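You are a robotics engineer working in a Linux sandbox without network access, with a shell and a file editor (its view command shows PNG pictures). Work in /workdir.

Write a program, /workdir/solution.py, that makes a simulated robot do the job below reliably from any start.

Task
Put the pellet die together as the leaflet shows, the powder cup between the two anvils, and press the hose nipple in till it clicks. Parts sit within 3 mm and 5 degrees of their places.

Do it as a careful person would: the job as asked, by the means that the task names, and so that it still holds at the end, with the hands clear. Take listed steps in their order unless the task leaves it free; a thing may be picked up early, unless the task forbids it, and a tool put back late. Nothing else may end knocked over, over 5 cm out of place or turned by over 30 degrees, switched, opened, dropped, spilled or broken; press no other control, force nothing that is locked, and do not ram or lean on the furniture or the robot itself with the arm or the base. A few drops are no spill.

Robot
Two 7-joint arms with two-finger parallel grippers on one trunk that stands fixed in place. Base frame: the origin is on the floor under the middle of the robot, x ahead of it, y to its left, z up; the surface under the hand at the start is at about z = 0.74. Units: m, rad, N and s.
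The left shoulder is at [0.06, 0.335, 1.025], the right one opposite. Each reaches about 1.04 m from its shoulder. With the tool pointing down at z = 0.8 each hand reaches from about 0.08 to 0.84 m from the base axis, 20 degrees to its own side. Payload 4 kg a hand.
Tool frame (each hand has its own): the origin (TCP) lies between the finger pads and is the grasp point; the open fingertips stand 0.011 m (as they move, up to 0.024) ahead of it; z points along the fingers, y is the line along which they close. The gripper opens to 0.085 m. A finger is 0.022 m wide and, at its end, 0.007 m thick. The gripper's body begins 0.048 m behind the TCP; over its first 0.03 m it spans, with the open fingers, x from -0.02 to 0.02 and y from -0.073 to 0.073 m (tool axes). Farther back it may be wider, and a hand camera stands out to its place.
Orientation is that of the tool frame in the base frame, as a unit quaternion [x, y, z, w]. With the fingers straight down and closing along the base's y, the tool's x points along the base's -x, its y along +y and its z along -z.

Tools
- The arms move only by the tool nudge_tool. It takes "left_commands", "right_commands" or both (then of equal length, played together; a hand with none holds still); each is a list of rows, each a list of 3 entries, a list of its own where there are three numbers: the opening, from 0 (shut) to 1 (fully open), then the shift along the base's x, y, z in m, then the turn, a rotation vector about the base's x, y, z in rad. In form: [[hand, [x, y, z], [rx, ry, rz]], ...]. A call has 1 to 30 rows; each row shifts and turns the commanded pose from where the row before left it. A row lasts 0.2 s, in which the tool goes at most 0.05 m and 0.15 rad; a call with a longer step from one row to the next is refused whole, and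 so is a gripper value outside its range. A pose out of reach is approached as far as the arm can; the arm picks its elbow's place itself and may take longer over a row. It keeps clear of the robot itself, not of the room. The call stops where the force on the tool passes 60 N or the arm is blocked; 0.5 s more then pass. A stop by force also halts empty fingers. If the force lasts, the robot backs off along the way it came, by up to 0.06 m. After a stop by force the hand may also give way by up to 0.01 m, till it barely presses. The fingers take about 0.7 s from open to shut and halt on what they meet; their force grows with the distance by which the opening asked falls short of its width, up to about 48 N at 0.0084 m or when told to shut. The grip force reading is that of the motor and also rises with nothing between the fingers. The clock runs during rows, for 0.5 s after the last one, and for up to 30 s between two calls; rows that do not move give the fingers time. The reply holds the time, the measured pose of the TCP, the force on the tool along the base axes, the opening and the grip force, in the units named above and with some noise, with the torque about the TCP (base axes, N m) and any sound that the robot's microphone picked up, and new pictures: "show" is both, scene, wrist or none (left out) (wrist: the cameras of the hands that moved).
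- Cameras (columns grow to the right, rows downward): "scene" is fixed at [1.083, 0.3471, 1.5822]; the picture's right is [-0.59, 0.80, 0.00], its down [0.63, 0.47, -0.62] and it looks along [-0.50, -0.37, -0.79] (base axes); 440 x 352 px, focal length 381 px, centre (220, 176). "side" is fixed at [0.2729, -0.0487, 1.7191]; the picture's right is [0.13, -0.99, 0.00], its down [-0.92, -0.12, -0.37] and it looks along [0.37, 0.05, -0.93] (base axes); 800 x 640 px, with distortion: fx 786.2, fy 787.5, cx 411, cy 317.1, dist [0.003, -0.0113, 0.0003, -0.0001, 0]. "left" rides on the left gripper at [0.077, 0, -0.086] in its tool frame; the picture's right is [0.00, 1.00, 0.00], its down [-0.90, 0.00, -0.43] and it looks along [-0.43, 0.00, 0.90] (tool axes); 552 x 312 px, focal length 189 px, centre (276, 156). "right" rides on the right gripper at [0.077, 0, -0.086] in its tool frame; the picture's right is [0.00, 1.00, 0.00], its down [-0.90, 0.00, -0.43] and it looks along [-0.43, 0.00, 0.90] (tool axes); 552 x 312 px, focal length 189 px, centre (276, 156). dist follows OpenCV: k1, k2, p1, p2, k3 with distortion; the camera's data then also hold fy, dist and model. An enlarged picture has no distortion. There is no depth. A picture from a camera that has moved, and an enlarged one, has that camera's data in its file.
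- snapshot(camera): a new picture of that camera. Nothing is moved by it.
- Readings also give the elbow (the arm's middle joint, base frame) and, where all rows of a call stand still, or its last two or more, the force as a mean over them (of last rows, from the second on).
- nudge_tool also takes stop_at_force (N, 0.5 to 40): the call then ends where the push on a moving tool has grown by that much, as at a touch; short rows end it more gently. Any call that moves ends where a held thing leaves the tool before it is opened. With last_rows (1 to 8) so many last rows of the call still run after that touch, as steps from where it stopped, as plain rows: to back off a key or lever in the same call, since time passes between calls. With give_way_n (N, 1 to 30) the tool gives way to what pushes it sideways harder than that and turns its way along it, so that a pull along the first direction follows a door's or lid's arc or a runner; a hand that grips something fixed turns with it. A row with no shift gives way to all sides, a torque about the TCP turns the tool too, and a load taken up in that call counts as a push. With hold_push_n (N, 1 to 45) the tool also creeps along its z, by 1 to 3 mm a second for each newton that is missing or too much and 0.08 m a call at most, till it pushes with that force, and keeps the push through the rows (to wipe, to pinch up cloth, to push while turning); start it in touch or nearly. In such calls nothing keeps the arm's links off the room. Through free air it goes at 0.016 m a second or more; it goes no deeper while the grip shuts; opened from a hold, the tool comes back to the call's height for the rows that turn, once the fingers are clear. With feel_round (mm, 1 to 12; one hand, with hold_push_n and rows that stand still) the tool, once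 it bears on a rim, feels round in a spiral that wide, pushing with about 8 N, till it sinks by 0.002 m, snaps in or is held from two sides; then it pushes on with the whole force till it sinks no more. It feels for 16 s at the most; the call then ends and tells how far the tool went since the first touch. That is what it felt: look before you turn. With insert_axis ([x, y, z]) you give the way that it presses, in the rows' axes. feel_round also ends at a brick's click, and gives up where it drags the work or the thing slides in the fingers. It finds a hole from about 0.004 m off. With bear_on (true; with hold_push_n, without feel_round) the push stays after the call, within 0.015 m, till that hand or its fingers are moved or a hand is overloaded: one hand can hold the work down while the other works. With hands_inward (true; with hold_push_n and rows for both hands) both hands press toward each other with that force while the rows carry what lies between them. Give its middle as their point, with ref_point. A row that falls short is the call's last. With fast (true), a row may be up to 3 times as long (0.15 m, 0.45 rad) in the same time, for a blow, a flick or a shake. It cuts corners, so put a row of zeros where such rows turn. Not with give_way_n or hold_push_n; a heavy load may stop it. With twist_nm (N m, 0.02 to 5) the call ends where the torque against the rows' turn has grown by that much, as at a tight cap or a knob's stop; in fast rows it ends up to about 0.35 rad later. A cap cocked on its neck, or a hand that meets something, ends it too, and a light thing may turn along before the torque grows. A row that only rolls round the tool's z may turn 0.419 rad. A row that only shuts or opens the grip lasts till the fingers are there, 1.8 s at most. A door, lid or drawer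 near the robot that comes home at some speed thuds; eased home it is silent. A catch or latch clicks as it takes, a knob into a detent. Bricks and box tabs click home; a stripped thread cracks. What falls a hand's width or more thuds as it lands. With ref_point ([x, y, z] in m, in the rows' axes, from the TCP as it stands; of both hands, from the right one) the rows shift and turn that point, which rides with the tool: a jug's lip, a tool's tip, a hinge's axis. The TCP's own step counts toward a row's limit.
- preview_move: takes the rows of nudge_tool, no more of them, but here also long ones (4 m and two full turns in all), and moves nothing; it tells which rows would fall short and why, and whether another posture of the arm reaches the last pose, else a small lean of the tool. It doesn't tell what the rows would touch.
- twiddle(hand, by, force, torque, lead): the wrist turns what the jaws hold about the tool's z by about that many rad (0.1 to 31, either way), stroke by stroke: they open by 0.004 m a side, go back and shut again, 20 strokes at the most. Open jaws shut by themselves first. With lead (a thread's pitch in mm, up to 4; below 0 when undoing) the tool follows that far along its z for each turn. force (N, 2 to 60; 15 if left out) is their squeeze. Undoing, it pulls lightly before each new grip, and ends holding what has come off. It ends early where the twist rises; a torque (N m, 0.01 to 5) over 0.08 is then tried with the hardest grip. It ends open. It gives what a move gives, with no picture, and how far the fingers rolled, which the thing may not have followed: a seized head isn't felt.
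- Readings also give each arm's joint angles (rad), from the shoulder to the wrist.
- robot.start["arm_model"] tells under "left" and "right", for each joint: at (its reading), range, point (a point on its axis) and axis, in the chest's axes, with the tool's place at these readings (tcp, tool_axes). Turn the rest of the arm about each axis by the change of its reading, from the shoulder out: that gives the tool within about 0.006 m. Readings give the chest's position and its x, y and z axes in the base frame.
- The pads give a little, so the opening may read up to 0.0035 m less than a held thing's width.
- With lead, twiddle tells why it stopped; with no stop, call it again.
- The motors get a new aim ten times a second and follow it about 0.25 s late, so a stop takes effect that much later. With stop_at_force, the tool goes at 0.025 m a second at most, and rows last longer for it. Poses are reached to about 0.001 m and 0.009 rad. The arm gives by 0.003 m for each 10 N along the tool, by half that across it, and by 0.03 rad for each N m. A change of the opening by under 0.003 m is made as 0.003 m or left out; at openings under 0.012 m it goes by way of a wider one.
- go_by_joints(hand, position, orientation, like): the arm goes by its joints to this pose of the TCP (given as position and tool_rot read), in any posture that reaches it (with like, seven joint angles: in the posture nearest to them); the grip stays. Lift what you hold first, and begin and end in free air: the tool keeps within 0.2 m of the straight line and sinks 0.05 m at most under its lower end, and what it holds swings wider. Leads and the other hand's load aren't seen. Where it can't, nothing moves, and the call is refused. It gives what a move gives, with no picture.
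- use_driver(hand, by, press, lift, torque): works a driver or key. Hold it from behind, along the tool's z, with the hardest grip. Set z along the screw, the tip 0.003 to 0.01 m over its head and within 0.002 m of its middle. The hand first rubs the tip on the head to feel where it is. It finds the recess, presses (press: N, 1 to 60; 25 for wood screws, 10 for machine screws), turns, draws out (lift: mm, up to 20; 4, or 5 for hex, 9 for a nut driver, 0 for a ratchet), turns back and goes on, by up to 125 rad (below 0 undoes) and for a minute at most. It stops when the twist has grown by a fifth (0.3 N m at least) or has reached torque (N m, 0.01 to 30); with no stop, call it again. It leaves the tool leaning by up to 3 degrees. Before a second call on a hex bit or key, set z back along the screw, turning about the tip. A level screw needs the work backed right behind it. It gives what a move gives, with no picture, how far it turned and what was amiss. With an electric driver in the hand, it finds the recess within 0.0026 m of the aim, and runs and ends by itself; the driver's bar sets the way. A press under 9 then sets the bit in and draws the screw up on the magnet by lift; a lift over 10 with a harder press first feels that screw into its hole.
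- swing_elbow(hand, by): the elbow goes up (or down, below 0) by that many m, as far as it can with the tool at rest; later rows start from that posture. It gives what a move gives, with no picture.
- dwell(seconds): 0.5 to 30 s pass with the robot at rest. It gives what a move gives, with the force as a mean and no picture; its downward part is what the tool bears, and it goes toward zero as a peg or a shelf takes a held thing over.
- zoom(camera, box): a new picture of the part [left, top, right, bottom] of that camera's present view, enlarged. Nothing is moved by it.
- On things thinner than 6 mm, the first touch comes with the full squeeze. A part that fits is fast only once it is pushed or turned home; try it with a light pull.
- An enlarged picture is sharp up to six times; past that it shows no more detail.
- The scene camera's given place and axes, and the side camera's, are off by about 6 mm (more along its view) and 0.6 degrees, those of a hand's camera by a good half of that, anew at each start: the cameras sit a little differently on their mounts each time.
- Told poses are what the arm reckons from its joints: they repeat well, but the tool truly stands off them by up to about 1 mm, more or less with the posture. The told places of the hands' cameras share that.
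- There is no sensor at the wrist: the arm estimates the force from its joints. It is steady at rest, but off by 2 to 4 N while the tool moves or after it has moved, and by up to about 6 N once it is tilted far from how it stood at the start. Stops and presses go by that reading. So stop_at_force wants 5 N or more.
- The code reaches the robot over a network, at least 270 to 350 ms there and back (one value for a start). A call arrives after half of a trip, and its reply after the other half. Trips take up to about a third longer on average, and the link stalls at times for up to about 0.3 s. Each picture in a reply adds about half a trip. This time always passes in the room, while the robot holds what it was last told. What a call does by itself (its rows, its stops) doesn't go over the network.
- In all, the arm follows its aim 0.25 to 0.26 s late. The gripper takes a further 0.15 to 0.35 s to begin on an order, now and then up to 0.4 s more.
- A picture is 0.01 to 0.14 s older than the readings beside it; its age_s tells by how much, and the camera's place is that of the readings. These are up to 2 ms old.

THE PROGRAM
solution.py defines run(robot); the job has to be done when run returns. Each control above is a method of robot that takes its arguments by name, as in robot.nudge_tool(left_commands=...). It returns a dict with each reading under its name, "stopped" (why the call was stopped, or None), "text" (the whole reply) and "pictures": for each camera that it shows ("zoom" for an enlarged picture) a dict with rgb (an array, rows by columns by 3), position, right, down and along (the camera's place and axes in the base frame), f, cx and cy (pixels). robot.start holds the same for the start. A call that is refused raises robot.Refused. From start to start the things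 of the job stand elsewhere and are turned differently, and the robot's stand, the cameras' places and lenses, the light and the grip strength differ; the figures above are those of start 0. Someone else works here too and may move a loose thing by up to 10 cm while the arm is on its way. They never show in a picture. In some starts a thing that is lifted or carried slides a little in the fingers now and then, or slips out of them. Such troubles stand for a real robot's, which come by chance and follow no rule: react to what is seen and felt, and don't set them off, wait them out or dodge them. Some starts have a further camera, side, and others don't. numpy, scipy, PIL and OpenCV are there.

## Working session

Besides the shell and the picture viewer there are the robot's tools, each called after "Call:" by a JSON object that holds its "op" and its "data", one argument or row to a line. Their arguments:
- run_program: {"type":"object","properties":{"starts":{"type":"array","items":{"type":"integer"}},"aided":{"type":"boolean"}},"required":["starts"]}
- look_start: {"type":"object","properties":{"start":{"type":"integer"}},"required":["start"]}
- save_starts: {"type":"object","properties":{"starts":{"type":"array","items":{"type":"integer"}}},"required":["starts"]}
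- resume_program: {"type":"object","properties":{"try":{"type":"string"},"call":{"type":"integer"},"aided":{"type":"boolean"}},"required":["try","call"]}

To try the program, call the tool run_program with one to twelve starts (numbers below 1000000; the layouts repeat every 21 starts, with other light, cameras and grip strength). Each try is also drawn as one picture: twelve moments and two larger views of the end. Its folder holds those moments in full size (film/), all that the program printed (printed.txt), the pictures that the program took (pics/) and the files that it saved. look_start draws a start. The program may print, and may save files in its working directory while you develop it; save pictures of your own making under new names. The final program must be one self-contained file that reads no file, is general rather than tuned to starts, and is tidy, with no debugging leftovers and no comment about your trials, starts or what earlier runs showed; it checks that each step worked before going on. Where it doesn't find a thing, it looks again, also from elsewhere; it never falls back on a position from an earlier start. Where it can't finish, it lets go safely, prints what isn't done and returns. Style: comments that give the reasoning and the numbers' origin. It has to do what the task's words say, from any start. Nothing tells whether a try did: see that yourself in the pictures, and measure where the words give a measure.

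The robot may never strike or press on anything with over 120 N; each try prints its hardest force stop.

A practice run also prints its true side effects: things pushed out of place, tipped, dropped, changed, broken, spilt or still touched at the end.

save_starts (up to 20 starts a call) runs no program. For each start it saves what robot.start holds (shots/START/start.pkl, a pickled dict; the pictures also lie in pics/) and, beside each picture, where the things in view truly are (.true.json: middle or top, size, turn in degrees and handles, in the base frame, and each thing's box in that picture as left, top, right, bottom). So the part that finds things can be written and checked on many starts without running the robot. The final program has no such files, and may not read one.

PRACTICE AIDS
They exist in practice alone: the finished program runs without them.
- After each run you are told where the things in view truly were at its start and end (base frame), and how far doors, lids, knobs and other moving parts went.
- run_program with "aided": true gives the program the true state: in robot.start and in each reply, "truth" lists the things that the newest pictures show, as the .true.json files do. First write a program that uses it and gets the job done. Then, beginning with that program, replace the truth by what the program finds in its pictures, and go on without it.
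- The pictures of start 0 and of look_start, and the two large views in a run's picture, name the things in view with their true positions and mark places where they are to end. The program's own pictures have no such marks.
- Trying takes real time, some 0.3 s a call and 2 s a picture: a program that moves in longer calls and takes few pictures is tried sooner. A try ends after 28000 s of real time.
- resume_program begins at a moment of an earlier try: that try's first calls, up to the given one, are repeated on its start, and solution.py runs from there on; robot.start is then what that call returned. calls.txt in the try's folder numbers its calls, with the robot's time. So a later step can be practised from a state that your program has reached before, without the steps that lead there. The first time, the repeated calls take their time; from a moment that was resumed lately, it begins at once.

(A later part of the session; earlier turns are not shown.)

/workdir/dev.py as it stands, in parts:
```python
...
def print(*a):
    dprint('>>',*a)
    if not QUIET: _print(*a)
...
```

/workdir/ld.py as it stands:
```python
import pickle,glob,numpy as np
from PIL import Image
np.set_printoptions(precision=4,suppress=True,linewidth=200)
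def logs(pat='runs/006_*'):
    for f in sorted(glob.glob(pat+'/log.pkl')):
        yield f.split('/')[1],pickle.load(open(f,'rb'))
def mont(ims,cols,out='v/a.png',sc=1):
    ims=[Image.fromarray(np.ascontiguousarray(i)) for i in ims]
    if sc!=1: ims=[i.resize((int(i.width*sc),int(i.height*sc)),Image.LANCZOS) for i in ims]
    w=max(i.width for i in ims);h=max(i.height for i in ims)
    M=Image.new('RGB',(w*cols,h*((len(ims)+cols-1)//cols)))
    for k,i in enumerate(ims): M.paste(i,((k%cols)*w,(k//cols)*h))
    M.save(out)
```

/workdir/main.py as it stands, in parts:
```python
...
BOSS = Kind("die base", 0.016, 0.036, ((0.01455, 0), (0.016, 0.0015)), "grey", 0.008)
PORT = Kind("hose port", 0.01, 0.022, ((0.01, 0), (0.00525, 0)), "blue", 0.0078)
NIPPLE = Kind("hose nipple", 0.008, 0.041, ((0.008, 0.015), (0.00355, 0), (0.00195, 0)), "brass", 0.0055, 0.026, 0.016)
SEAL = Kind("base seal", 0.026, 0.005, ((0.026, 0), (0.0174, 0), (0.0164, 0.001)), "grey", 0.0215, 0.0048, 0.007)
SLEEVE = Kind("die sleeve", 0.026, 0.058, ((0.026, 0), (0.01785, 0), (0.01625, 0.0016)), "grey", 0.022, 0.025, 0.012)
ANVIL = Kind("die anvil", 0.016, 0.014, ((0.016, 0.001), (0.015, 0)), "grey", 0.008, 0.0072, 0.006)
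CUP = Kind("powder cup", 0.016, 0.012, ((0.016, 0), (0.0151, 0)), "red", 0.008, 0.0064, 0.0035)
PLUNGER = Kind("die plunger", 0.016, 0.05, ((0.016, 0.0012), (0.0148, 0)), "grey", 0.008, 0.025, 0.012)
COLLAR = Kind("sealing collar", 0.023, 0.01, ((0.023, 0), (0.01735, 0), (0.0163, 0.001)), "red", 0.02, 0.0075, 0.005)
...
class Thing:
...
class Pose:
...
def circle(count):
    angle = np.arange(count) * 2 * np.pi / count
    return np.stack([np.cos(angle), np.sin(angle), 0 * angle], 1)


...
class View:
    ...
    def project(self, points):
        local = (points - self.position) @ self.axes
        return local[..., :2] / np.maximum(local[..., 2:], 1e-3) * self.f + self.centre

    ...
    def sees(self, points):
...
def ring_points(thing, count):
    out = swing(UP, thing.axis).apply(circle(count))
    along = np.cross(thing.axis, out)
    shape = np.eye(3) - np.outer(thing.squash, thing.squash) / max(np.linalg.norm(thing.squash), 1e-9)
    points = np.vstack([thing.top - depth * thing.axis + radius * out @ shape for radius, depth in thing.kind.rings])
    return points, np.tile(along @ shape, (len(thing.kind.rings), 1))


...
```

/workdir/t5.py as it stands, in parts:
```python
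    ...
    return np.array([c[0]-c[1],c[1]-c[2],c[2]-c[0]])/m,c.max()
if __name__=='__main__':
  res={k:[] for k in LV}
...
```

```bash
cd /workdir && ./lg 016_start4 54 150; echo; ./lg 016_start43 62 85; echo; ./lg 016_start47 58 72
```

```text
PLAN base seal left [ 1. 16.]
  #52 t75.7 l n12 ask64.0  [0.6613 0.3372 0.838] F [-1.0 -0.2 -0.1] o 0.0643 g 0.0 
  #53 MEAS aim_at seal ok sup 0.75 top [0.7084 0.3413 0.7579] d [ 0.3 -0.3  1.3] lean 0.9 err [-0.6  1.3 -0.6] tt 0
  #54 t78.8 l n5 ask64.0  [0.7084 0.3417 0.7889] F [-0.1 0.0 -1.3] o 0.0643 g 0.1 
  #55 MEAS aim_at seal ok sup 0.81 top [0.7086 0.3413 0.7584] d [0.2 0.  0.4] lean 0.2 err [-0.4  1.3 -0.1] tt 0
  #56 t81.1 l n5 ask64.0 {'saf': 8} [0.708 0.3412 0.7764] F [-0.1 0.1 -1.7] o 0.0643 g 0.0 
  #57 t83.2 l n1 ask45.0  [0.7083 0.3415 0.7769] F [-0.1 0.8 -0.1] o 0.0456 g 1.2 
  #58 t84.6 l n3 ask45.0  [0.7084 0.3413 0.7986] F [0.5 -1.2 0.6] o 0.0452 g 1.0 
  #59 MEAS check_hold seal ok sup 0.60 top [0.7106 0.3425 0.7812] d [1.8 0.8 1.1] lean 1.8 err [0.7 1.4 3.7] tt 1
  #60 t88.1 l n11 ask45.0  [0.6588 0.106 0.8422] F [-0.6 1.5 -0.4] o 0.0456 g 1.2 
  #61 MEAS check_hold seal ok sup 0.70 top [0.6602 0.1057 0.8216] d [-0.5  0.3 -3.4] lean 5.6 err [0.4 0.5 0.1] tt 1
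  #62 MEAS insert base ok sup 1.00 top [0.6953 0.0692 0.7753] d [0.5 0.5 0.1] lean 0.2 err [-0.7  1.2 -0.7] tt 0
  #63 t91.0 l n5 ask45.0  [0.695 0.0689 0.804] F [-1.2 0.1 0.6] o 0.0456 g 0.8 
  #64 MEAS check_hold seal ok sup 0.73 top [0.6952 0.0699 0.7846] d [ 0.2 -0.2  0.6] lean 1.4 err [ 0.2 -0.1  1.1] tt 6
  #65 t92.5 l n1 ask45.0  [0.6952 0.0686 0.8043] F [-0.5 -0.1 0.1] o 0.0456 g 0.8 
  #66 t93.5 l n1 ask45.0  [0.6953 0.0685 0.8042] F [-0.5 -0.1 0.0] o 0.0456 g 1.0 
  #67 t94.5 l n1 ask45.0  [0.6953 0.0685 0.8042] F [-0.5 0.0 -0.1] o 0.0456 g 1.0 
  PEEK 67 [('seal' [0.695 0.07 0.781] 7)]
  #68 t95.7 l n2 ask45.0 {'saf': 7} [0.6947 0.0673 0.8001] F [-1.1 0.0 -0.3] o 0.0452 g 0.1 
  PEEK 68 [('seal' [0.695 0.07 0.775] 22)]
  #69 t97.3 l n1 ask60.0  [0.6948 0.0678 0.7998] F [-1.0 -0.5 -0.6] o 0.06 g 0.1 
  PEEK 69 [('seal' [0.696 0.069 0.773] 20)]
  #70 t98.7 l n3 ask60.0  [0.6953 0.068 0.8268] F [-0.2 -0.1 -0.6] o 0.06 g 0.0 
  #71 t100.3 l n4 ask60.0  [0.663 0.1024 0.8397] F [-0.3 -1.3 0.7] o 0.06 g 0.1 
  #72 MEAS confirm seal NO sup 0.40 top [0.6953 0.0703 0.7593] d [-0.   1.1 -7. ] lean 15.3 err [ -0.8   0.7 -16.1] tt 20
  PEEK 72 [('seal' [0.696 0.069 0.773] 20)]
>> NOT CONFIRMED base seal
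PLAN die sleeve left [-11.  16.]
  #73 t103.5 l n7 ask64.0  [0.6164 0.2218 0.846] F [-0.6 -0.6 0.2] o 0.064 g 0.1 
  #74 MEAS aim_at sleeve ok sup 0.97 top [0.664  0.2172 0.7976] d [1.2 0.2 0.6] lean 0.4 err [-0.8  1.1 -0.4] tt 0
  #75 t105.4 l n3 ask64.0  [0.664 0.2176 0.8288] F [-1.4 1.7 -0.8] o 0.064 g 0.1 
  #76 MEAS aim_at sleeve ok sup 0.97 top [0.664  0.2171 0.7979] d [-0.  -0.1  0.3] lean 0.6 err [-1.2  1.3 -0.1] tt 0
  #77 t108.9 l n11 ask64.0 {'saf': 8} [0.6631 0.2181 0.7951] F [-0.5 -1.2 0.0] o 0.064 g 0.0 
  #78 t110.5 l n1 ask40.0  [0.6637 0.2168 0.7956] F [-0.1 -1.6 -0.8] o 0.052 g 56.7 
  #79 t111.9 l n3 ask40.0  [0.6637 0.2176 0.8171] F [-1.0 -0.4 -7.0] o 0.052 g 56.9 
  #80 MEAS check_hold sleeve ok sup 0.97 top [0.6643 0.2178 0.8189] d [ 0.2 -0.5 -0.6] lean 1.6 err [ 0.1  0.6 -0. ] tt 0
  #81 t114.8 l n8 ask40.0  [0.6455 0.0857 0.8747] F [-0.8 -0.7 -5.8] o 0.052 g 56.5 
  #82 MEAS check_hold sleeve ok sup 0.94 top [0.6459 0.086  0.8771] d [ 0.   0.  -0.1] lean 1.9 err [0.8 0.6 0.1] tt 0
  #83 MEAS insert base ok sup 0.71 top [0.6951 0.0693 0.7755] d [-0.2  0.2  0.2] lean 0.3 err [-0.9  1.4 -0.5] tt 0
  #84 t117.5 l n5 ask40.0  [0.6948 0.0688 0.8378] F [-1.1 -2.6 -3.6] o 0.052 g 56.7 
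  #85 MEAS check_hold sleeve ok sup 0.94 top [0.6953 0.069  0.8399] d [-0.1  0.   0.2] lean 0.7 err [-0.   0.9 -0.1] tt 1
  #86 t119.0 l n1 ask40.0  [0.6943 0.0691 0.8375] F [-2.7 -4.2 1.4] o 0.052 g 57.2 
  #87 t120.0 l n1 ask40.0  [0.6942 0.069 0.8369] F [-1.8 -3.9 0.5] o 0.052 g 56.6 
  #88 t121.0 l n1 ask40.0  [0.6941 0.0688 0.8367] F [-2.1 -3.7 1.1] o 0.052 g 57.0 
  PEEK 88 [('sleeve' [0.695 0.068 0.81] 0)]
  #89 t122.5 l n7 ask40.0 {'saf': 7} [0.694 0.0701 0.836] F [-2.2 -1.1 -2.2] o 0.052 g 57.2 stopped in row 3 (left hand): FORCE
  #90 MEAS check_hold sleeve ok sup 0.96 top [0.6941 0.0705 0.838 ] d [-0.3  0.2  0.1] lean 0.5 err [-0.7  0.5  0. ] tt 0
  #91 t125.8 l n10 ask40.0 {'hold_push_n': 8 'insert_axis': [0 0 -1] 'feel_round': 3} [0.6941 0.0703 0.8284] F [-1.8 -1.3 -2.4] o 0.052 g 56.9 the left tool went since the first touch: [-0.0008 0.0 -0.0071] | stopped in row 10 (left hand): it sank and bears ag
  #92 MEAS check_hold sleeve ok sup 0.98 top [0.6939 0.0707 0.8308] d [-0.1  0.   0. ] lean 2.0 err [-0.3  1.  -0.2] tt 2
>> Trying again: the die sleeve does not go in.
  #93 t128.1 l n5 ask40.0  [0.645 0.0857 0.8748] F [0.5 -0.3 -4.9] o 0.052 g 57.1 
  #94 MEAS check_hold sleeve ok sup 0.93 top [0.6452 0.0857 0.8764] d [ 0.  -0.  -0.4] lean 3.4 err [ 0.6  0.7 -0.5] tt 1
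  #95 MEAS insert base ok sup 0.99 top [0.695  0.0693 0.7756] d [-0.1 -0.1  0.1] lean 0.1 err [-1.   1.3 -0.4] tt 0
  #96 t131.0 l n5 ask40.0  [0.6951 0.0693 0.8351] F [-0.1 -0.5 -6.7] o 0.052 g 56.9 
  #97 MEAS check_hold sleeve ok sup 0.97 top [0.6952 0.0697 0.8378] d [-0.   0.   0.3] lean 1.4 err [-0.3  1.2 -0.2] tt 2
  PEEK 97 [('sleeve' [0.695 0.069 0.809] 2)]
  #98 t133.4 l n7 ask40.0 {'saf': 7} [0.6953 0.069 0.8283] F [-0.5 -0.6 -5.4] o 0.052 g 57.0 stopped in row 6 (left hand): FORCE
  #99 MEAS check_hold sleeve ok sup 0.94 top [0.6951 0.0695 0.8305] d [-0.3  0.2 -0. ] lean 0.9 err [-0.5  1.3 -0.5] tt 0
  #100 t151.4 l n10 ask40.0 {'hold_push_n': 8 'insert_axis': [0 0 -1] 'feel_round': 3} [0.6958 0.0688 0.8227] F [-3.2 -1.0 2.5] o 0.052 g 57.4 the left tool went since the first touch: [0.0005 0.0001 -0.0056]
  #101 MEAS check_hold sleeve ok sup 0.95 top [0.6956 0.0694 0.8249] d [-0.1  0.   0.2] lean 0.9 err [-0.   0.4 -0.1] tt 0
  PEEK 101 [('sleeve' [0.696 0.069 0.796] 0)]
  #102 t153.9 l n1 ask60.0  [0.6958 0.0689 0.823] F [-1.0 -0.4 -0.5] o 0.0604 g 0.2 
  PEEK 102 [('sleeve' [0.696 0.069 0.796] 0)]
  #103 t155.5 l n4 ask60.0  [0.697 0.0701 0.8549] F [0.1 -0.9 0.3] o 0.0604 g 0.0 
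  #104 t156.9 l n3 ask60.0  [0.6511 0.0841 0.8716] F [-2.0 0.3 -0.8] o 0.0604 g 0.0 
  #105 MEAS confirm sleeve ok sup 0.97 top [0.6951 0.0697 0.8249] d [0.  0.4 0.3] lean 0.2 err [-0.9  0.6 -0.1] tt 0
  PEEK 105 [('sleeve' [0.696 0.069 0.796] 0)]
  #106 t160.6 l n12 ask60.0  [0.4811 0.3309 0.9793] F [0.9 0.1 -0.3] o 0.0604 g 0.1 
PLAN die anvil right [19. 16.]
  #107 t164.0 r n13 ask44.0  [0.6556 -0.1268 0.8626] F [-2.2 -0.1 -1.0] o 0.0444 g 0.1 
  #108 MEAS aim_at anvil ok sup 1.00 top [ 0.7044 -0.1085  0.7596] d [0.7 0.1 1. ] lean 0.6 err [-0.7 -0.4 -0.4] tt 0
  #109 t166.5 r n6 ask44.0  [0.7034 -0.1087 0.7926] F [-2.6 0.1 1.6] o 0.0444 g 0.2 
  #110 MEAS aim_at anvil ok sup 0.96 top [ 0.7047 -0.1082  0.7598] d [0.3 0.2 0.1] lean 0.2 err [-0.3 -0.2 -0.2] tt 0
  #111 t168.7 r n5 ask44.0 {'saf': 8} [0.7039 -0.1085 0.7775] F [-1.8 0.4 0.4] o 0.0444 g 0.0 
  #112 t170.9 r n1 ask26.0  [0.704 -0.1086 0.7774] F [-2.4 0.0 0.1] o 0.0316 g 33.2 
  #113 t172.3 r n3 ask26.0  [0.7041 -0.1085 0.7998] F [-1.8 0.0 -1.0] o 0.0316 g 33.4 
  #114 MEAS check_hold anvil ok sup 0.96 top [ 0.7046 -0.1084  0.7821] d [-0.1 -0.2  0.2] lean 0.1 err [-0.5 -0.4  0.1] tt 0
  #115 t175.6 r n10 ask26.0  [0.6509 0.0403 0.872] F [-1.6 -0.5 -0.3] o 0.0316 g 34.1 
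  #116 MEAS check_hold anvil ok sup 0.66 top [0.6543 0.0417 0.8607] d [2.6 1.8 6.3] lean 0.6 err [2.2 1.7 5.7] tt 0
  #117 MEAS insert sleeve ok sup 0.97 top [0.6953 0.068  0.8247] d [ 0.3 -1.2  0.2] lean 0.1 err [-0.6 -1.  -0.3] tt 0
  #118 t178.3 r n3 ask26.0  [0.6928 0.0664 0.8549] F [-1.6 0.6 2.4] o 0.0316 g 34.1 
  #119 MEAS check_hold anvil ok sup 0.78 top [0.6941 0.0672 0.8394] d [-1.7 -1.3 -4.3] lean 6.0 err [ 0.8 -0.5  1.5] tt 6
  #120 t180.2 r n1 ask26.0  [0.6931 0.0659 0.8573] F [-1.6 -0.7 -0.3] o 0.0316 g 33.9 
  PEEK 120 [('anvil' [0.695 0.068 0.833] 4)]
  #121 t182.2 r n6 ask26.0 {'saf': 7} [0.6942 0.0656 0.8518] F [-1.6 -0.1 1.5] o 0.0316 g 33.5 stopped in row 6 (right hand): FORCE
  #122 MEAS check_hold anvil ok sup 0.64 top [0.6969 0.0678 0.8372] d [0.3 0.1 0.9] lean 2.4 err [1.  0.  2.2] tt 4
  #123 t200.4 r n10 ask26.0 {'hold_push_n': 8 'insert_axis': [0 0 -1] 'feel_round': 3} [0.6922 0.065 0.8519] F [7.3 2.4 5.5] o 0.0316 g 33.8 the right tool went since the first touch: [-0.002 -0.0011 0.0002]
  #124 MEAS check_hold anvil ok sup 0.70 top [0.6952 0.0666 0.8376] d [ 0.3 -0.1  0.6] lean 5.5 err [0.5 0.2 2.7] tt 3
>> Trying again: the die anvil does not go in.
  #125 t202.8 r n4 ask26.0  [0.6454 0.0371 0.8641] F [-1.4 -0.6 0.1] o 0.0316 g 34.0 
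  #126 t204.0 r n1 ask26.0  [0.6515 0.0383 0.8713] F [-2.1 -0.9 -0.9] o 0.0316 g 34.1 
  #127 MEAS check_hold anvil ok sup 0.60 top [0.6542 0.0415 0.8596] d [1.1 1.3 2.3] lean 4.8 err [1.6 1.5 5.6] tt 5
  #128 MEAS insert sleeve ok sup 0.97 top [0.6953 0.0679 0.8246] d [ 0.  -0.1 -0.1] lean 0.1 err [-0.6 -0.1 -0.4] tt 0
  #129 t206.8 r n3 ask26.0  [0.6922 0.0664 0.8547] F [-0.3 0.8 1.0] o 0.0316 g 34.0 
  #130 MEAS check_hold anvil ok sup 0.91 top [0.6944 0.0667 0.8372] d [-1.9 -1.7 -5.9] lean 3.4 err [-0.6 -0.8 -0.8] tt 3
  #131 t208.7 r n1 ask26.0  [0.692 0.0672 0.8604] F [-0.7 0.1 -0.7] o 0.0316 g 34.1 
  #132 t209.7 r n1 ask26.0  [0.6934 0.0659 0.8596] F [-1.1 0.6 0.0] o 0.0316 g 33.9 

  #62 t87.4 r n11 ask50.0  [0.4802 -0.3301 0.9805] F [0.3 0.1 -0.1] o 0.05 g 0.1 
PLAN base seal left [-15.  16.]
  #63 t90.8 l n13 ask64.0  [0.6522 0.1783 0.8389] F [-0.1 -0.1 0.2] o 0.0644 g 0.0 
  #64 MEAS aim_at seal ok sup 0.76 top [0.6995 0.1709 0.7581] d [-0.4  0.9  1.1] lean 0.5 err [-0.5 -0.1 -0.4] tt 0
  #65 t93.7 l n4 ask64.0  [0.6996 0.1707 0.7892] F [-1.1 0.6 -0.3] o 0.0644 g 0.0 
  #66 MEAS aim_at seal ok sup 0.81 top [0.6994 0.1708 0.7587] d [-0.1 -0.   0.6] lean 0.2 err [-0.6 -0.2  0.2] tt 0
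  #67 t96.0 l n5 ask64.0 {'saf': 8} [0.6993 0.1717 0.7761] F [-1.0 1.0 0.6] o 0.0644 g 0.0 
  #68 t97.9 l n1 ask45.0  [0.6995 0.1712 0.7778] F [-1.8 0.0 2.3] o 0.0437 g 2.2 
  #69 t99.3 l n3 ask45.0  [0.6988 0.1718 0.7988] F [-1.3 0.0 0.3] o 0.0433 g 2.4 
  #70 MEAS check_hold seal ok sup 0.62 top [0.699  0.1714 0.7769] d [ 0.8  0.2 -3. ] lean 2.8 err [-0.9  0.4 -2.6] tt 0
  #71 t102.7 l n11 ask45.0  [0.6791 0.0192 0.8463] F [-1.9 -0.6 0.0] o 0.0433 g 1.8 left hand out of reach approached as far as the arm can: row 8 (row 8: joint 1 at its end (1 is at the shoulder); short by 0.009 m and 0.017 rad)
>> Trying again: the left hand was held up on its way.
  #72 t103.9 l n5 ask45.0  [0.6789 0.0192 0.8462] F [-1.6 0.3 -0.1] o 0.0433 g 3.0 left hand out of reach approached as far as the arm can: row 2 (row 2: joint 1 at its end (1 is at the shoulder); short by 0.021 m and 0.052 rad)
>> Trying again: the left hand was held up on its way.
  #73 t105.1 l n5 ask45.0  [0.6795 0.0187 0.847] F [-0.2 0.4 -1.2] o 0.0433 g 2.1 left hand out of reach approached as far as the arm can: row 2 (row 2: joint 1 at its end (1 is at the shoulder); short by 0.021 m and 0.052 rad)
>> Trying again: the left hand was held up on its way.
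  #74 t106.2 l n4 ask45.0  [0.6796 0.0189 0.8467] F [-0.1 0.1 -0.9] o 0.0433 g 2.1 left hand out of reach approached as far as the arm can: row 1 (row 1: joint 1 at its end (1 is at the shoulder); short by 0.021 m and 0.052 rad)
>> Trying again: the left hand was held up on its way.
  #75 t107.2 l n4 ask45.0  [0.68 0.018 0.8479] F [-0.4 -0.1 -1.2] o 0.0433 g 2.5 left hand out of reach approached as far as the arm can: row 1 (row 1: joint 1 at its end (1 is at the shoulder); short by 0.021 m and 0.052 rad)
>> Trying again: the left hand was held up on its way.
Traceback (most recent call last):
  File "solution.py" line 831 in run
    try: _run(P)
         ~~~~^^^

  PEEK 58 [('nipple' [0.723 -0.13 0.773] 0)]
  #59 t85.2 r n12 ask50.0  [0.48 -0.3298 0.9792] F [0.6 -0.9 1.6] o 0.0508 g 0.1 
PLAN base seal left [-14.  16.]
  #60 t88.2 l n11 ask64.0  [0.6065 0.2033 0.8384] F [-0.2 0.1 0.5] o 0.0643 g 0.2 
  #61 MEAS aim_at seal ok sup 0.78 top [0.6585 0.1909 0.758 ] d [0.  1.1 2. ] lean 0.4 err [-0.6 -0.  -0.5] tt 0
  #62 t90.6 l n5 ask64.0  [0.6583 0.1912 0.7893] F [-0.2 -0.2 1.2] o 0.0643 g 0.0 
  #63 MEAS aim_at seal ok sup 0.75 top [0.6585 0.1913 0.7581] d [0.1 0.4 0.1] lean 0.4 err [-0.5  0.3 -0.4] tt 0
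  #64 t93.0 l n5 ask64.0 {'saf': 8} [0.6583 0.1916 0.7759] F [0.6 -0.7 0.5] o 0.0643 g 0.1 
  #65 t94.4 l n1 ask45.0  [0.6582 0.1906 0.7769] F [-0.6 -2.0 2.2] o 0.0432 g 2.7 
  #66 t96.3 l n3 ask45.0  [0.6583 0.1918 0.798] F [0.9 -0.1 -0.5] o 0.046 g 0.1 
  #67 MEAS check_hold seal NO sup 0.31 top [0.662  0.1904 0.7769] d [ 3.7 -2.2 -2.5] lean 0.8 err [ 2.9 -1.6 18.4] tt 0
>> Trying again: the base seal has left the fingers.
  #68 t101.1 l n16 ask85.0  [0.5101 0.2497 1.0597] F [0.2 0.5 -0.1] o 0.0848 g 0.0 
  #70 MEAS search sleeve ok sup 0.85 top [0.7733 0.3146 0.7992] d [ 2.7  0.5 -4.8] lean 9.0 err [-1.  -1.  -2.5] tt 9
  #71 MEAS search seal ok sup 0.80 top [0.6577 0.1906 0.7561] d [-0.9  0.5  5.1] lean 0.7 err [-1.3 -1.4 -2.4] tt 0
```

```bash
cd /workdir && cat > show.py <<'EOF'
import sys
from ld import *
import main
from main import *
KIND={k.name:k for k in (BOSS,PORT,NIPPLE,SEAL,SLEEVE,ANVIL,CUP,PLUNGER,COLLAR)}
def mkview(e):
    p,(mp,mq),o=e['args']; return View(p,Pose(mp,Rotation.from_quat(mq)),o)
def draw(e,th=None,dots=True):
    v=mkview(e); im=e['args'][0]['rgb'].copy()
    im=np.clip(255*(im/255.)**0.7,0,255).astype(np.uint8)
    if 'res' in e and dots:
        th=th or Thing(KIND[e['kind']],e['res'][0],e['res'][1],0,e['guess'][2])
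        pts=ring_points(th,32)[0]
        for p,s in zip(v.project(pts),v.sees(pts)):
            if s: cv2.circle(im,(int(round(p[0])),int(round(p[1]))),1,(0,255,0),-1)
    cv2.putText(im,f"{e['call']} {e.get('who','')} {e['res'][2] if 'res' in e else 0:.2f}",(4,16),0,.55,(255,0,255),2)
    return im
def load(r): return pickle.load(open(sorted(glob.glob(f'runs/{r}*/log.pkl'))[0],'rb'))
if __name__=='__main__':
    ims=[]
    for a in sys.argv[1:]:
        r,c=a.split(':'); L=load(r); cs=[int(x) for x in c.split(',')]
        ims+=[draw(e) for e in L if e['call'] in cs and 'args' in e]
    mont(ims,3,'v/a.png',0.9)
EOF
python3 show.py 016_start4:55,59,61,64,72,80,82,116,119 016_start43:70 016_start47:67 016_start4:130
python3 - <<'EOF'
import pickle,numpy as np
np.set_printoptions(precision=3,suppress=True)
s=pickle.load(open('/workdir/shots/1/start.pkl','rb'))
for side in ('left','right'):
    m=s['arm_model'][side]
    for k,v in m.items(): print(side,k,np.array(v).round(3).tolist())
EOF
```

```text
left at [0.329, 0.389, -0.356, 1.304, 0.133, 1.471, 2.47]
left range [[-3.054, 3.054], [-2.199, 2.199], [-3.054, 3.054], [0.035, 2.531], [-3.054, 3.054], [-2.042, 2.042], [-3.054, 3.054]]
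left point [[0.06, 0.33, -0.128], [0.062, 0.335, 0.0], [0.139, 0.315, 0.195], [0.211, 0.285, 0.39], [0.369, 0.15, 0.37], [0.452, 0.084, 0.36], [0.451, 0.084, 0.192]]
left axis [[0.0, 0.0, -1.0], [0.323, 0.946, 0.0], [0.359, -0.122, 0.925], [0.608, 0.783, -0.132], [0.778, -0.621, -0.099], [0.624, 0.782, -0.0], [0.0, -0.001, -1.0]]Traceback (most recent call last):
  File "<stdin>", line 6, in <module>
numpy._core._exceptions._UFuncOutputCastingError: Cannot cast ufunc 'multiply' output from dtype('float64') to dtype('bool') with casting rule 'same_kind'
```

View /workdir/v/a.png

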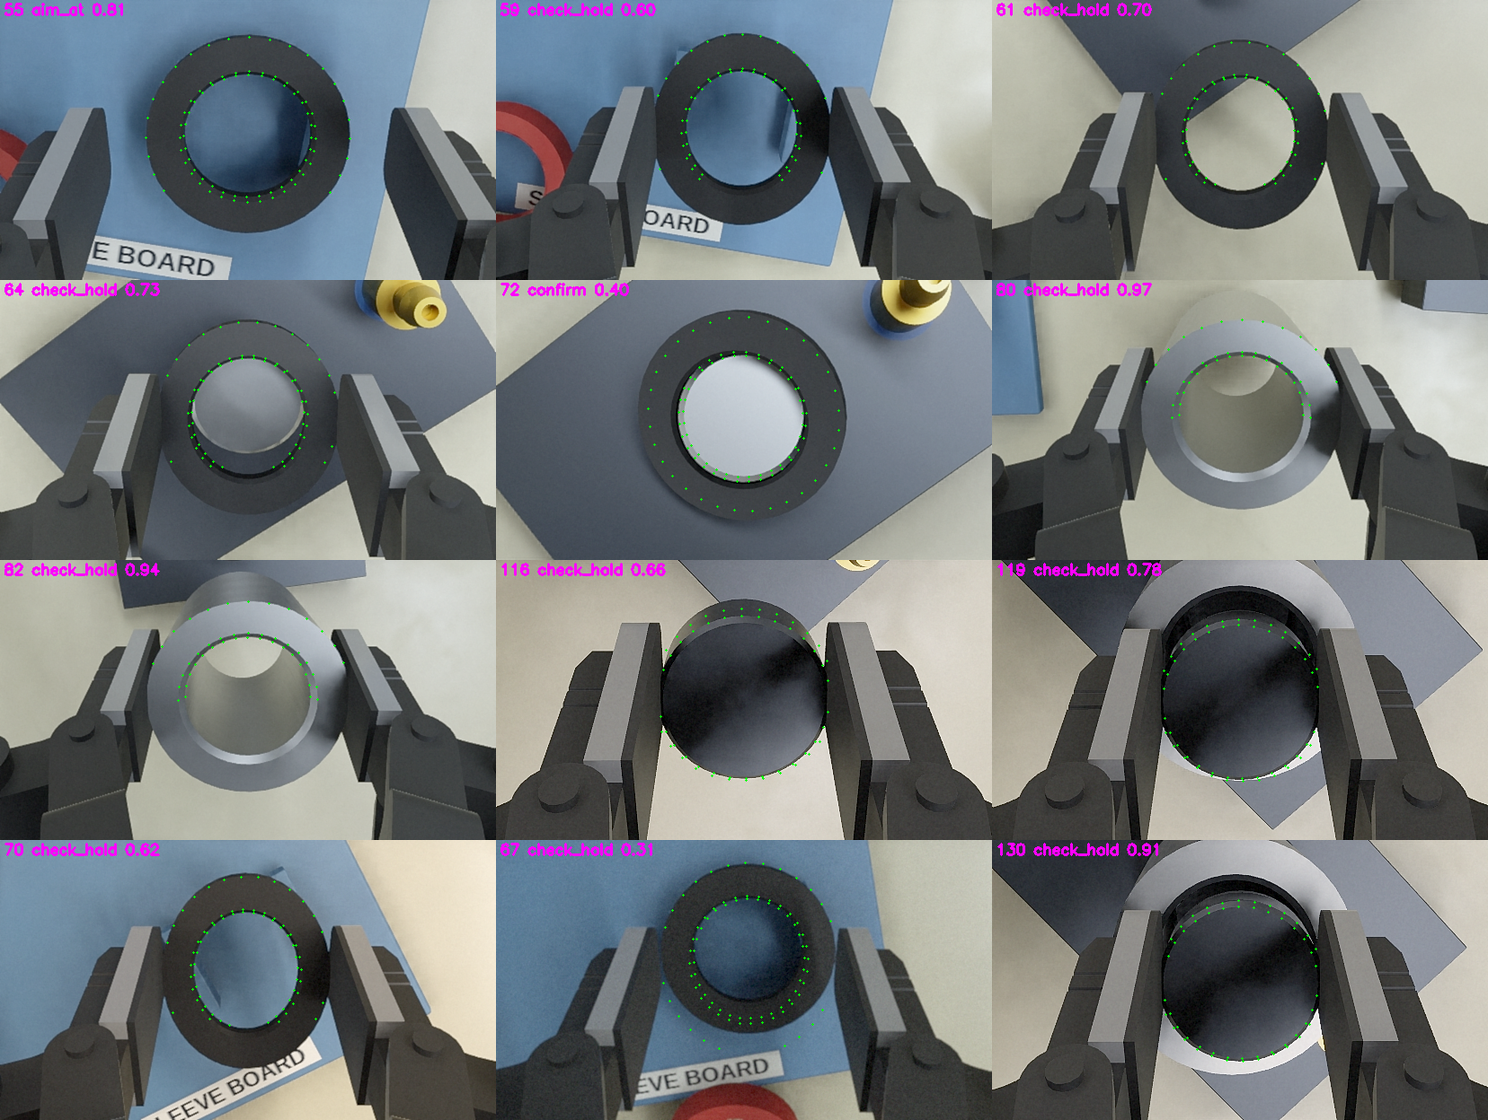

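```bash
cd /workdir && python3 - <<'EOF'
import pickle,numpy as np
np.set_printoptions(precision=3,suppress=True)
for n in range(0,21):
    s=pickle.load(open(f'/workdir/shots/{n}/start.pkl','rb'))
    print(n,s['left_joint angles'],s['right_joint angles'],s['left_position'])
m=s['arm_model']['left']; print({k:v for k,v in m.items() if k not in('point','axis')})
print(s['arm_model']['right']['range'])
EOF
grep -n "joint" runs/016_start43/log.txt | head -3 | cut -c1-500
```

```text
0 [0.026, 0.588, -0.635, 1.346, 0.347, 1.319, 2.473] [-0.602, 0.585, -1.325, 1.459, 0.565, 1.529, 2.44] [0.5257, 0.1364, 0.9915]
1 [0.33, 0.389, -0.356, 1.304, 0.133, 1.471, 2.47] [-0.852, 0.588, -1.527, 1.539, 0.59, 1.571, 2.475] [0.4515, 0.0841, 1.0753]
2 [-0.106, 0.461, -0.635, 1.377, 0.272, 1.391, 2.615] [-0.515, 0.599, -1.18, 1.555, 0.56, 1.367, 2.421] [0.5063, 0.1956, 1.0395]
3 [-0.101, 0.333, -0.419, 1.447, 0.134, 1.391, 2.82] [-0.518, 0.527, -1.187, 1.408, 0.487, 1.524, 2.501] [0.4848, 0.2451, 1.0581]
4 [-0.08, 0.297, -0.679, 1.492, 0.187, 1.421, 2.536] [-0.574, 0.365, -1.274, 1.543, 0.349, 1.492, 2.433] [0.4297, 0.1637, 1.0723]
5 [0.253, 0.363, -0.407, 1.353, 0.141, 1.454, 2.489] [0.661, 0.506, 1.08, 1.614, -0.459, 1.3, -2.649] [0.448, 0.1039, 1.0739]
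6 [-0.031, 0.379, -0.75, 1.44, 0.257, 1.424, 2.421] [-0.684, 0.536, -1.351, 1.442, 0.524, 1.571, 2.508] [0.4405, 0.131, 1.0633]
7 [-0.073, 0.606, -0.808, 1.326, 0.433, 1.386, 2.421] [-0.482, 0.55, -1.189, 1.393, 0.506, 1.531, 2.471] [0.5235, 0.1454, 1.0088]
8 [-0.058, 0.351, -0.754, 1.408, 0.239, 1.475, 2.454] [0.489, 0.52, 0.986, 1.422, -0.433, 1.426, -2.644] [0.4379, 0.1413, 1.0837]
9 [-0.049, 0.379, -0.759, 1.471, 0.264, 1.396, 2.424] [-0.246, 0.559, -0.874, 1.477, 0.435, 1.309, 2.477] [0.4398, 0.1365, 1.0544]
10 [-0.342, 0.55, -0.637, 1.426, 0.332, 1.272, 2.822] [-0.185, 0.565, -0.833, 1.435, 0.421, 1.326, 2.47] [0.546, 0.3078, 0.9855]
11 [0.154, 0.321, -0.44, 1.489, 0.138, 1.361, 2.539] [-0.487, 0.527, -1.126, 1.456, 0.475, 1.452, 2.501] [0.4394, 0.136, 1.0516]
12 [-0.091, 0.374, -0.454, 1.471, 0.164, 1.333, 2.766] [-0.543, 0.578, -1.21, 1.52, 0.543, 1.422, 2.445] [0.492, 0.2314, 1.0358]
13 [-0.319, 0.524, -0.901, 1.506, 0.415, 1.316, 2.52] [-0.271, 0.557, -0.904, 1.477, 0.443, 1.321, 2.475] [0.4968, 0.2191, 1.0052]
14 [0.016, 0.538, -0.557, 1.401, 0.286, 1.283, 2.552] [-0.583, 0.572, -1.255, 1.511, 0.546, 1.452, 2.452] [0.52, 0.1596, 0.9911]
15 [-0.005, 0.267, -0.562, 1.466, 0.141, 1.449, 2.585] [-0.543, 0.583, -1.248, 1.478, 0.553, 1.473, 2.435] [0.429, 0.1657, 1.0844]
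16 [-0.281, 0.412, -0.702, 1.536, 0.272, 1.293, 2.688] [-0.133, 0.579, -0.787, 1.431, 0.414, 1.302, 2.461] [0.4856, 0.2437, 1.0177]
17 [-0.084, 0.492, -0.611, 1.449, 0.286, 1.29, 2.592] [-0.642, 0.33, -1.281, 1.573, 0.318, 1.475, 2.487] [0.5094, 0.1895, 1.0024]
18 [-0.175, 0.468, -0.651, 1.524, 0.291, 1.25, 2.625] [-0.564, 0.613, -1.229, 1.59, 0.586, 1.36, 2.409] [0.4988, 0.2153, 0.9954]
19 [0.257, 0.372, -0.417, 1.344, 0.148, 1.457, 2.475] [0.513, 0.435, 0.932, 1.52, -0.353, 1.363, -2.693] [0.449, 0.0991, 1.0738]
20 [-0.262, 0.447, -0.712, 1.559, 0.302, 1.248, 2.644] [0.084, 0.379, -0.625, 1.4, 0.215, 1.433, 2.436] [0.4901, 0.2341, 0.9986]
{'at': [-0.2611, 0.4475, -0.7114, 1.55858, 0.30247, 1.24791, 2.64417], 'range': [[-3.05433, 3.05433], [-2.19911, 2.19911], [-3.05433, 3.05433], [0.03491, 2.53073], [-3.05433, 3.05433], [-2.04204, 2.04204], [-3.05433, 3.05433]], 'slides': [False, False, False, False, False, False, False], 'tcp': [0.4901, 0.2343, -0.0262], 'tool_axes': [[-1.0, 0.0005, -0.0005], [0.0005, 1.0, -0.0003], [0.0005, -0.0003, -1.0]]}
[[-3.05433, 3.05433], [-2.19911, 2.19911], [-3.05433, 3.05433], [0.03491, 2.53073], [-3.05433, 3.05433], [-2.04204, 2.04204], [-3.05433, 3.05433]]
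72:  #71 t102.7 nudge l n11 ask45.0  [0.6791, 0.0192, 0.8463] F [-1.9, -0.6, 0.0] o 0.0433 g 1.8 left hand out of reach, approached as far as the arm can: row 8 (row 8: joint 1 at its end (1 is at the shoulder); short by 0.009 m and 0.017 rad)
74:  #72 t103.9 nudge l n5 ask45.0  [0.6789, 0.0192, 0.8462] F [-1.6, 0.3, -0.1] o 0.0433 g 3.0 left hand out of reach, approached as far as the arm can: row 2 (row 2: joint 1 at its end (1 is at the shoulder); short by 0.021 m and 0.052 rad)
76:  #73 t105.1 nudge l n5 ask45.0  [0.6795, 0.0187, 0.847] F [-0.2, 0.4, -1.2] o 0.0433 g 2.1 left hand out of reach, approached as far as the arm can: row 2 (row 2: joint 1 at its end (1 is at the shoulder); short by 0.021 m and 0.052 rad)
```

```bash
cd /workdir && cat > solution.py <<'EOF'
import numpy as np
from scipy.spatial.transform import Rotation as R
Z=[0,0,0]
def sh(r,tag):
    ex=[l for l in r['text'].split('\n') if not any(l.startswith(a) for a in ('clock','left_','right_','chest')) and 'joints allow' not in l]
    print(tag,r['left_position'],r['left_joint angles'],r['left_elbow'],' | '.join(ex)[:400])
def run(robot):
    sh(robot.start,'start')
    N=lambda rows,**k: robot.nudge_tool(left_commands=rows,**k)
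    o=.52
    r=robot.preview_move(left_commands=[[o,[-.03,-.22,.05],[0,0,-.3]]]); print(r['text'][:600])
    for i in range(5):
        r=N([[o,[-.006,-.044,.01],[0,0,-.06]]]); sh(r,i)
    for i in range(3):
        r=robot.swing_elbow(hand='left',by=-0.04); sh(r,'swing')
        r=N([[o,[0,-.03,0],Z]]); sh(r,i)
EOF
```

```text
(no output)
```

Call:
{"op": "resume_program", "data": {
  "try": "016_start43",
  "call": 70
}}

```text
start 43: the program ran to its end; ended at 113 s after 12 calls; force stops 0; side effects: die seal is still touched; picture: runs/017_start43/film.png
truly, at the start (base frame, m): die base middle [0.71, -0.08, 0.758], turned -101.0 degrees; base seal middle [0.7, 0.171, 0.756], turned -77.0 degrees; die sleeve middle [0.827, 0.033, 0.769], turned -129.0 degrees; sealing collar middle [0.771, 0.322, 0.745], turned -11.0 degrees; die anvil middle [0.684, -0.262, 0.753], turned -87.0 degrees; die anvil middle [0.748, -0.336, 0.753], turned -87.0 degrees; garnet powder cup middle [0.681, -0.34, 0.752], turned -87.0 degrees; die plunger middle [0.831, -0.132, 0.765], turned -79.0 degrees; hose nipple middle [0.744, -0.261, 0.77], turned -87.0 degrees; anvil board middle [0.741, -0.301, 0.75], turned -87.0 degrees
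truly, at the end (base frame, m): die base middle [0.71, -0.08, 0.758], turned -101.0 degrees; base seal middle [0.682, 0.028, 0.811], turned -87.0 degrees; die sleeve middle [0.827, 0.033, 0.769], turned -129.0 degrees; sealing collar middle [0.771, 0.322, 0.745], turned -11.0 degrees; die anvil middle [0.684, -0.262, 0.753], turned -87.0 degrees; die anvil middle [0.748, -0.336, 0.753], turned -87.0 degrees; garnet powder cup middle [0.681, -0.34, 0.752], turned -87.0 degrees; die plunger middle [0.831, -0.132, 0.765], turned -79.0 degrees; hose nipple middle [0.701, -0.129, 0.773], turned -77.0 degrees; sleeve board middle [0.744, 0.214, 0.747], turned -77.0 degrees; leaflet middle [1.02, -0.03, 0.873], turned -92.0 degrees; anvil board middle [0.741, -0.301, 0.75], turned -87.0 degrees
start [0.699, 0.1716, 0.7985] [2.965, -1.016, 2.384, 1.372, 0.911, 0.801, -0.559] [0.413, 0.376, 1.25] 2.96 times; it has an f, cx and cy of its own
left hand would fall short: row 1 (row 1: joint 1 at its end (1 is at the shoulder); short by 0.08 m and 0.105 rad; another posture of the arm reaches the last pose)
0 [0.694, 0.1297, 0.8083] [3.026, -1.019, 2.36, 1.339, 0.915, 0.84, -0.56] [0.4159, 0.3551, 1.2491] 
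1 [0.6874, 0.0835, 0.8195] [3.06, -1.066, 2.229, 1.292, 1.012, 0.937, -0.592] [0.4261, 0.344, 1.2329] 
2 [0.6819, 0.0401, 0.8289] [3.06, -1.225, 1.89, 1.229, 1.304, 1.18, -0.67] [0.4539, 0.3481, 1.1731] 
3 [0.6792, 0.0289, 0.831] [3.058, -1.367, 1.627, 1.215, 1.534, 1.37, -0.695] [0.47, 0.352, 1.116] left hand out of reach, approached as far as the arm can: row 1 (row 1: joint 1 at its end (1 is at the shoulder); short by 0.035 m and 0.052 rad)
4 [0.6793, 0.0289, 0.8311] [3.058, -1.367, 1.627, 1.215, 1.534, 1.37, -0.695] [0.47, 0.352, 1.116] left hand out of reach, approached as far as the arm can: row 1 (row 1: joint 1 at its end (1 is at the shoulder); short by 0.046 m and 0.052 rad)
swing [0.6791, 0.0288, 0.8309] [3.06, -1.391, 1.583, 1.215, 1.571, 1.403, -0.696] [0.4721, 0.3519, 1.106] left hand out of reach, approached as far as the arm can: row 1
0 [0.6793, 0.0289, 0.8312] [3.06, -1.391, 1.583, 1.215, 1.571, 1.403, -0.696] [0.4721, 0.3519, 1.106] left hand out of reach, approached as far as the arm can: row 1 (row 1: joint 1 at its end (1 is at the shoulder); short by 0.03 m and 0.0 rad)
swing [0.6793, 0.0289, 0.831] [3.06, -1.4, 1.567, 1.215, 1.587, 1.417, -0.696] [0.4731, 0.352, 1.1019] left hand out of reach, approached as far as the arm can: row 1
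1 [0.6803, 0.0295, 0.831] [3.06, -1.401, 1.566, 1.213, 1.587, 1.415, -0.695] [0.4729, 0.3531, 1.102] left hand out of reach, approached as far as the arm can: row 1 (row 1: joint 1 at its end (1 is at the shoulder); short by 0.03 m and 0.0 rad)
swing [0.6802, 0.0294, 0.8309] [3.06, -1.401, 1.567, 1.213, 1.587, 1.415, -0.695] [0.4729, 0.352, 1.1021] left hand out of reach, approached as far as the arm can: row 1
2 [0.6808, 0.0285, 0.8318] [3.063, -1.398, 1.567, 1.208, 1.587, 1.417, -0.702] [0.4732, 0.3509, 1.1031] left hand out of reach, approached as far as the arm can: row 1 (row 1: joint 1 at its end (1 is at the shoulder); short by 0.03 m and 0.0 rad)
```

```bash
cd /workdir && python3 - <<'EOF'
import pickle,numpy as np
np.set_printoptions(precision=2,suppress=True,linewidth=200)
for n in range(0,40):
    s=pickle.load(open(f'/workdir/shots/{n}/start.pkl','rb'))
    for side in('left','right'):
        q=s[side+'_joint angles']
        if q[2]>0 or n==0: print(n,side,q,s[side+'_elbow'],s[side+'_position'],np.array(s['arm_model'][side]['axis']).round(2).tolist(),s['arm_model'][side]['point'][1])
EOF
```

```text
0 left [0.026, 0.588, -0.635, 1.346, 0.347, 1.319, 2.473] [0.2898, 0.3301, 1.377] [0.5257, 0.1364, 0.9915] [[0.0, 0.0, -1.0], [0.03, 1.0, 0.0], [0.55, -0.01, 0.83], [0.52, 0.79, -0.33], [0.76, -0.6, -0.25], [0.62, 0.79, -0.0], [-0.0, -0.0, -1.0]] [0.0601, 0.3354, 0.0]
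0 right [-0.602, 0.585, -1.325, 1.459, 0.565, 1.529, 2.44] [0.2419, -0.4671, 1.3788] [0.4782, -0.2593, 1.06] [[0.0, 0.0, 1.0], [0.57, 0.82, 0.0], [-0.46, 0.31, -0.83], [-0.53, 0.66, 0.54], [-0.76, -0.65, 0.04], [-0.65, 0.76, -0.0], [-0.0, -0.0, 1.0]] [0.057, -0.3344, 0.0]
5 right [0.661, 0.506, 1.08, 1.614, -0.459, 1.3, -2.649] [0.23, -0.2091, 1.39] [0.4993, -0.3467, 0.9945] [[0.0, 0.0, 1.0], [-0.61, 0.79, 0.0], [-0.38, -0.3, -0.88], [0.32, 0.85, -0.43], [-0.85, 0.46, 0.27], [0.47, 0.88, 0.0], [-0.0, 0.0, 1.0]] [0.0633, -0.3342, 0.0]
8 right [0.489, 0.52, 0.986, 1.422, -0.433, 1.426, -2.644] [0.2531, -0.2371, 1.3869] [0.529, -0.3797, 1.03] [[0.0, 0.0, 1.0], [-0.47, 0.88, 0.0], [-0.44, -0.23, -0.87], [0.38, 0.83, -0.42], [-0.87, 0.47, 0.14], [0.48, 0.88, 0.0], [-0.0, 0.0, 1.0]] [0.0625, -0.3347, 0.0]
19 right [0.513, 0.435, 0.932, 1.52, -0.353, 1.363, -2.693] [0.2219, -0.248, 1.4041] [0.5023, -0.3752, 1.0282] [[0.0, 0.0, 1.0], [-0.49, 0.87, 0.0], [-0.37, -0.21, -0.91], [0.34, 0.88, -0.34], [-0.88, 0.42, 0.2], [0.43, 0.9, 0.0], [-0.0, 0.0, 1.0]] [0.0626, -0.3347, 0.0]
26 right [0.503, 0.469, 0.883, 1.569, -0.374, 1.279, -2.705] [0.2341, -0.243, 1.398] [0.5102, -0.3643, 0.9966] [[0.0, 0.0, 1.0], [-0.48, 0.88, 0.0], [-0.4, -0.22, -0.89], [0.3, 0.89, -0.35], [-0.87, 0.4, 0.28], [0.42, 0.91, 0.0], [-0.0, 0.0, 1.0]] [0.0626, -0.3347, 0.0]
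32 right [0.545, 0.567, 0.937, 1.47, -0.463, 1.337, -2.716] [0.2609, -0.217, 1.3769] [0.5423, -0.3374, 0.9918] [[0.0, 0.0, 1.0], [-0.52, 0.86, 0.0], [-0.46, -0.28, -0.84], [0.27, 0.86, -0.43], [-0.89, 0.4, 0.23], [0.41, 0.91, 0.0], [-0.0, 0.0, 1.0]] [0.0628, -0.3346, 0.0]
```

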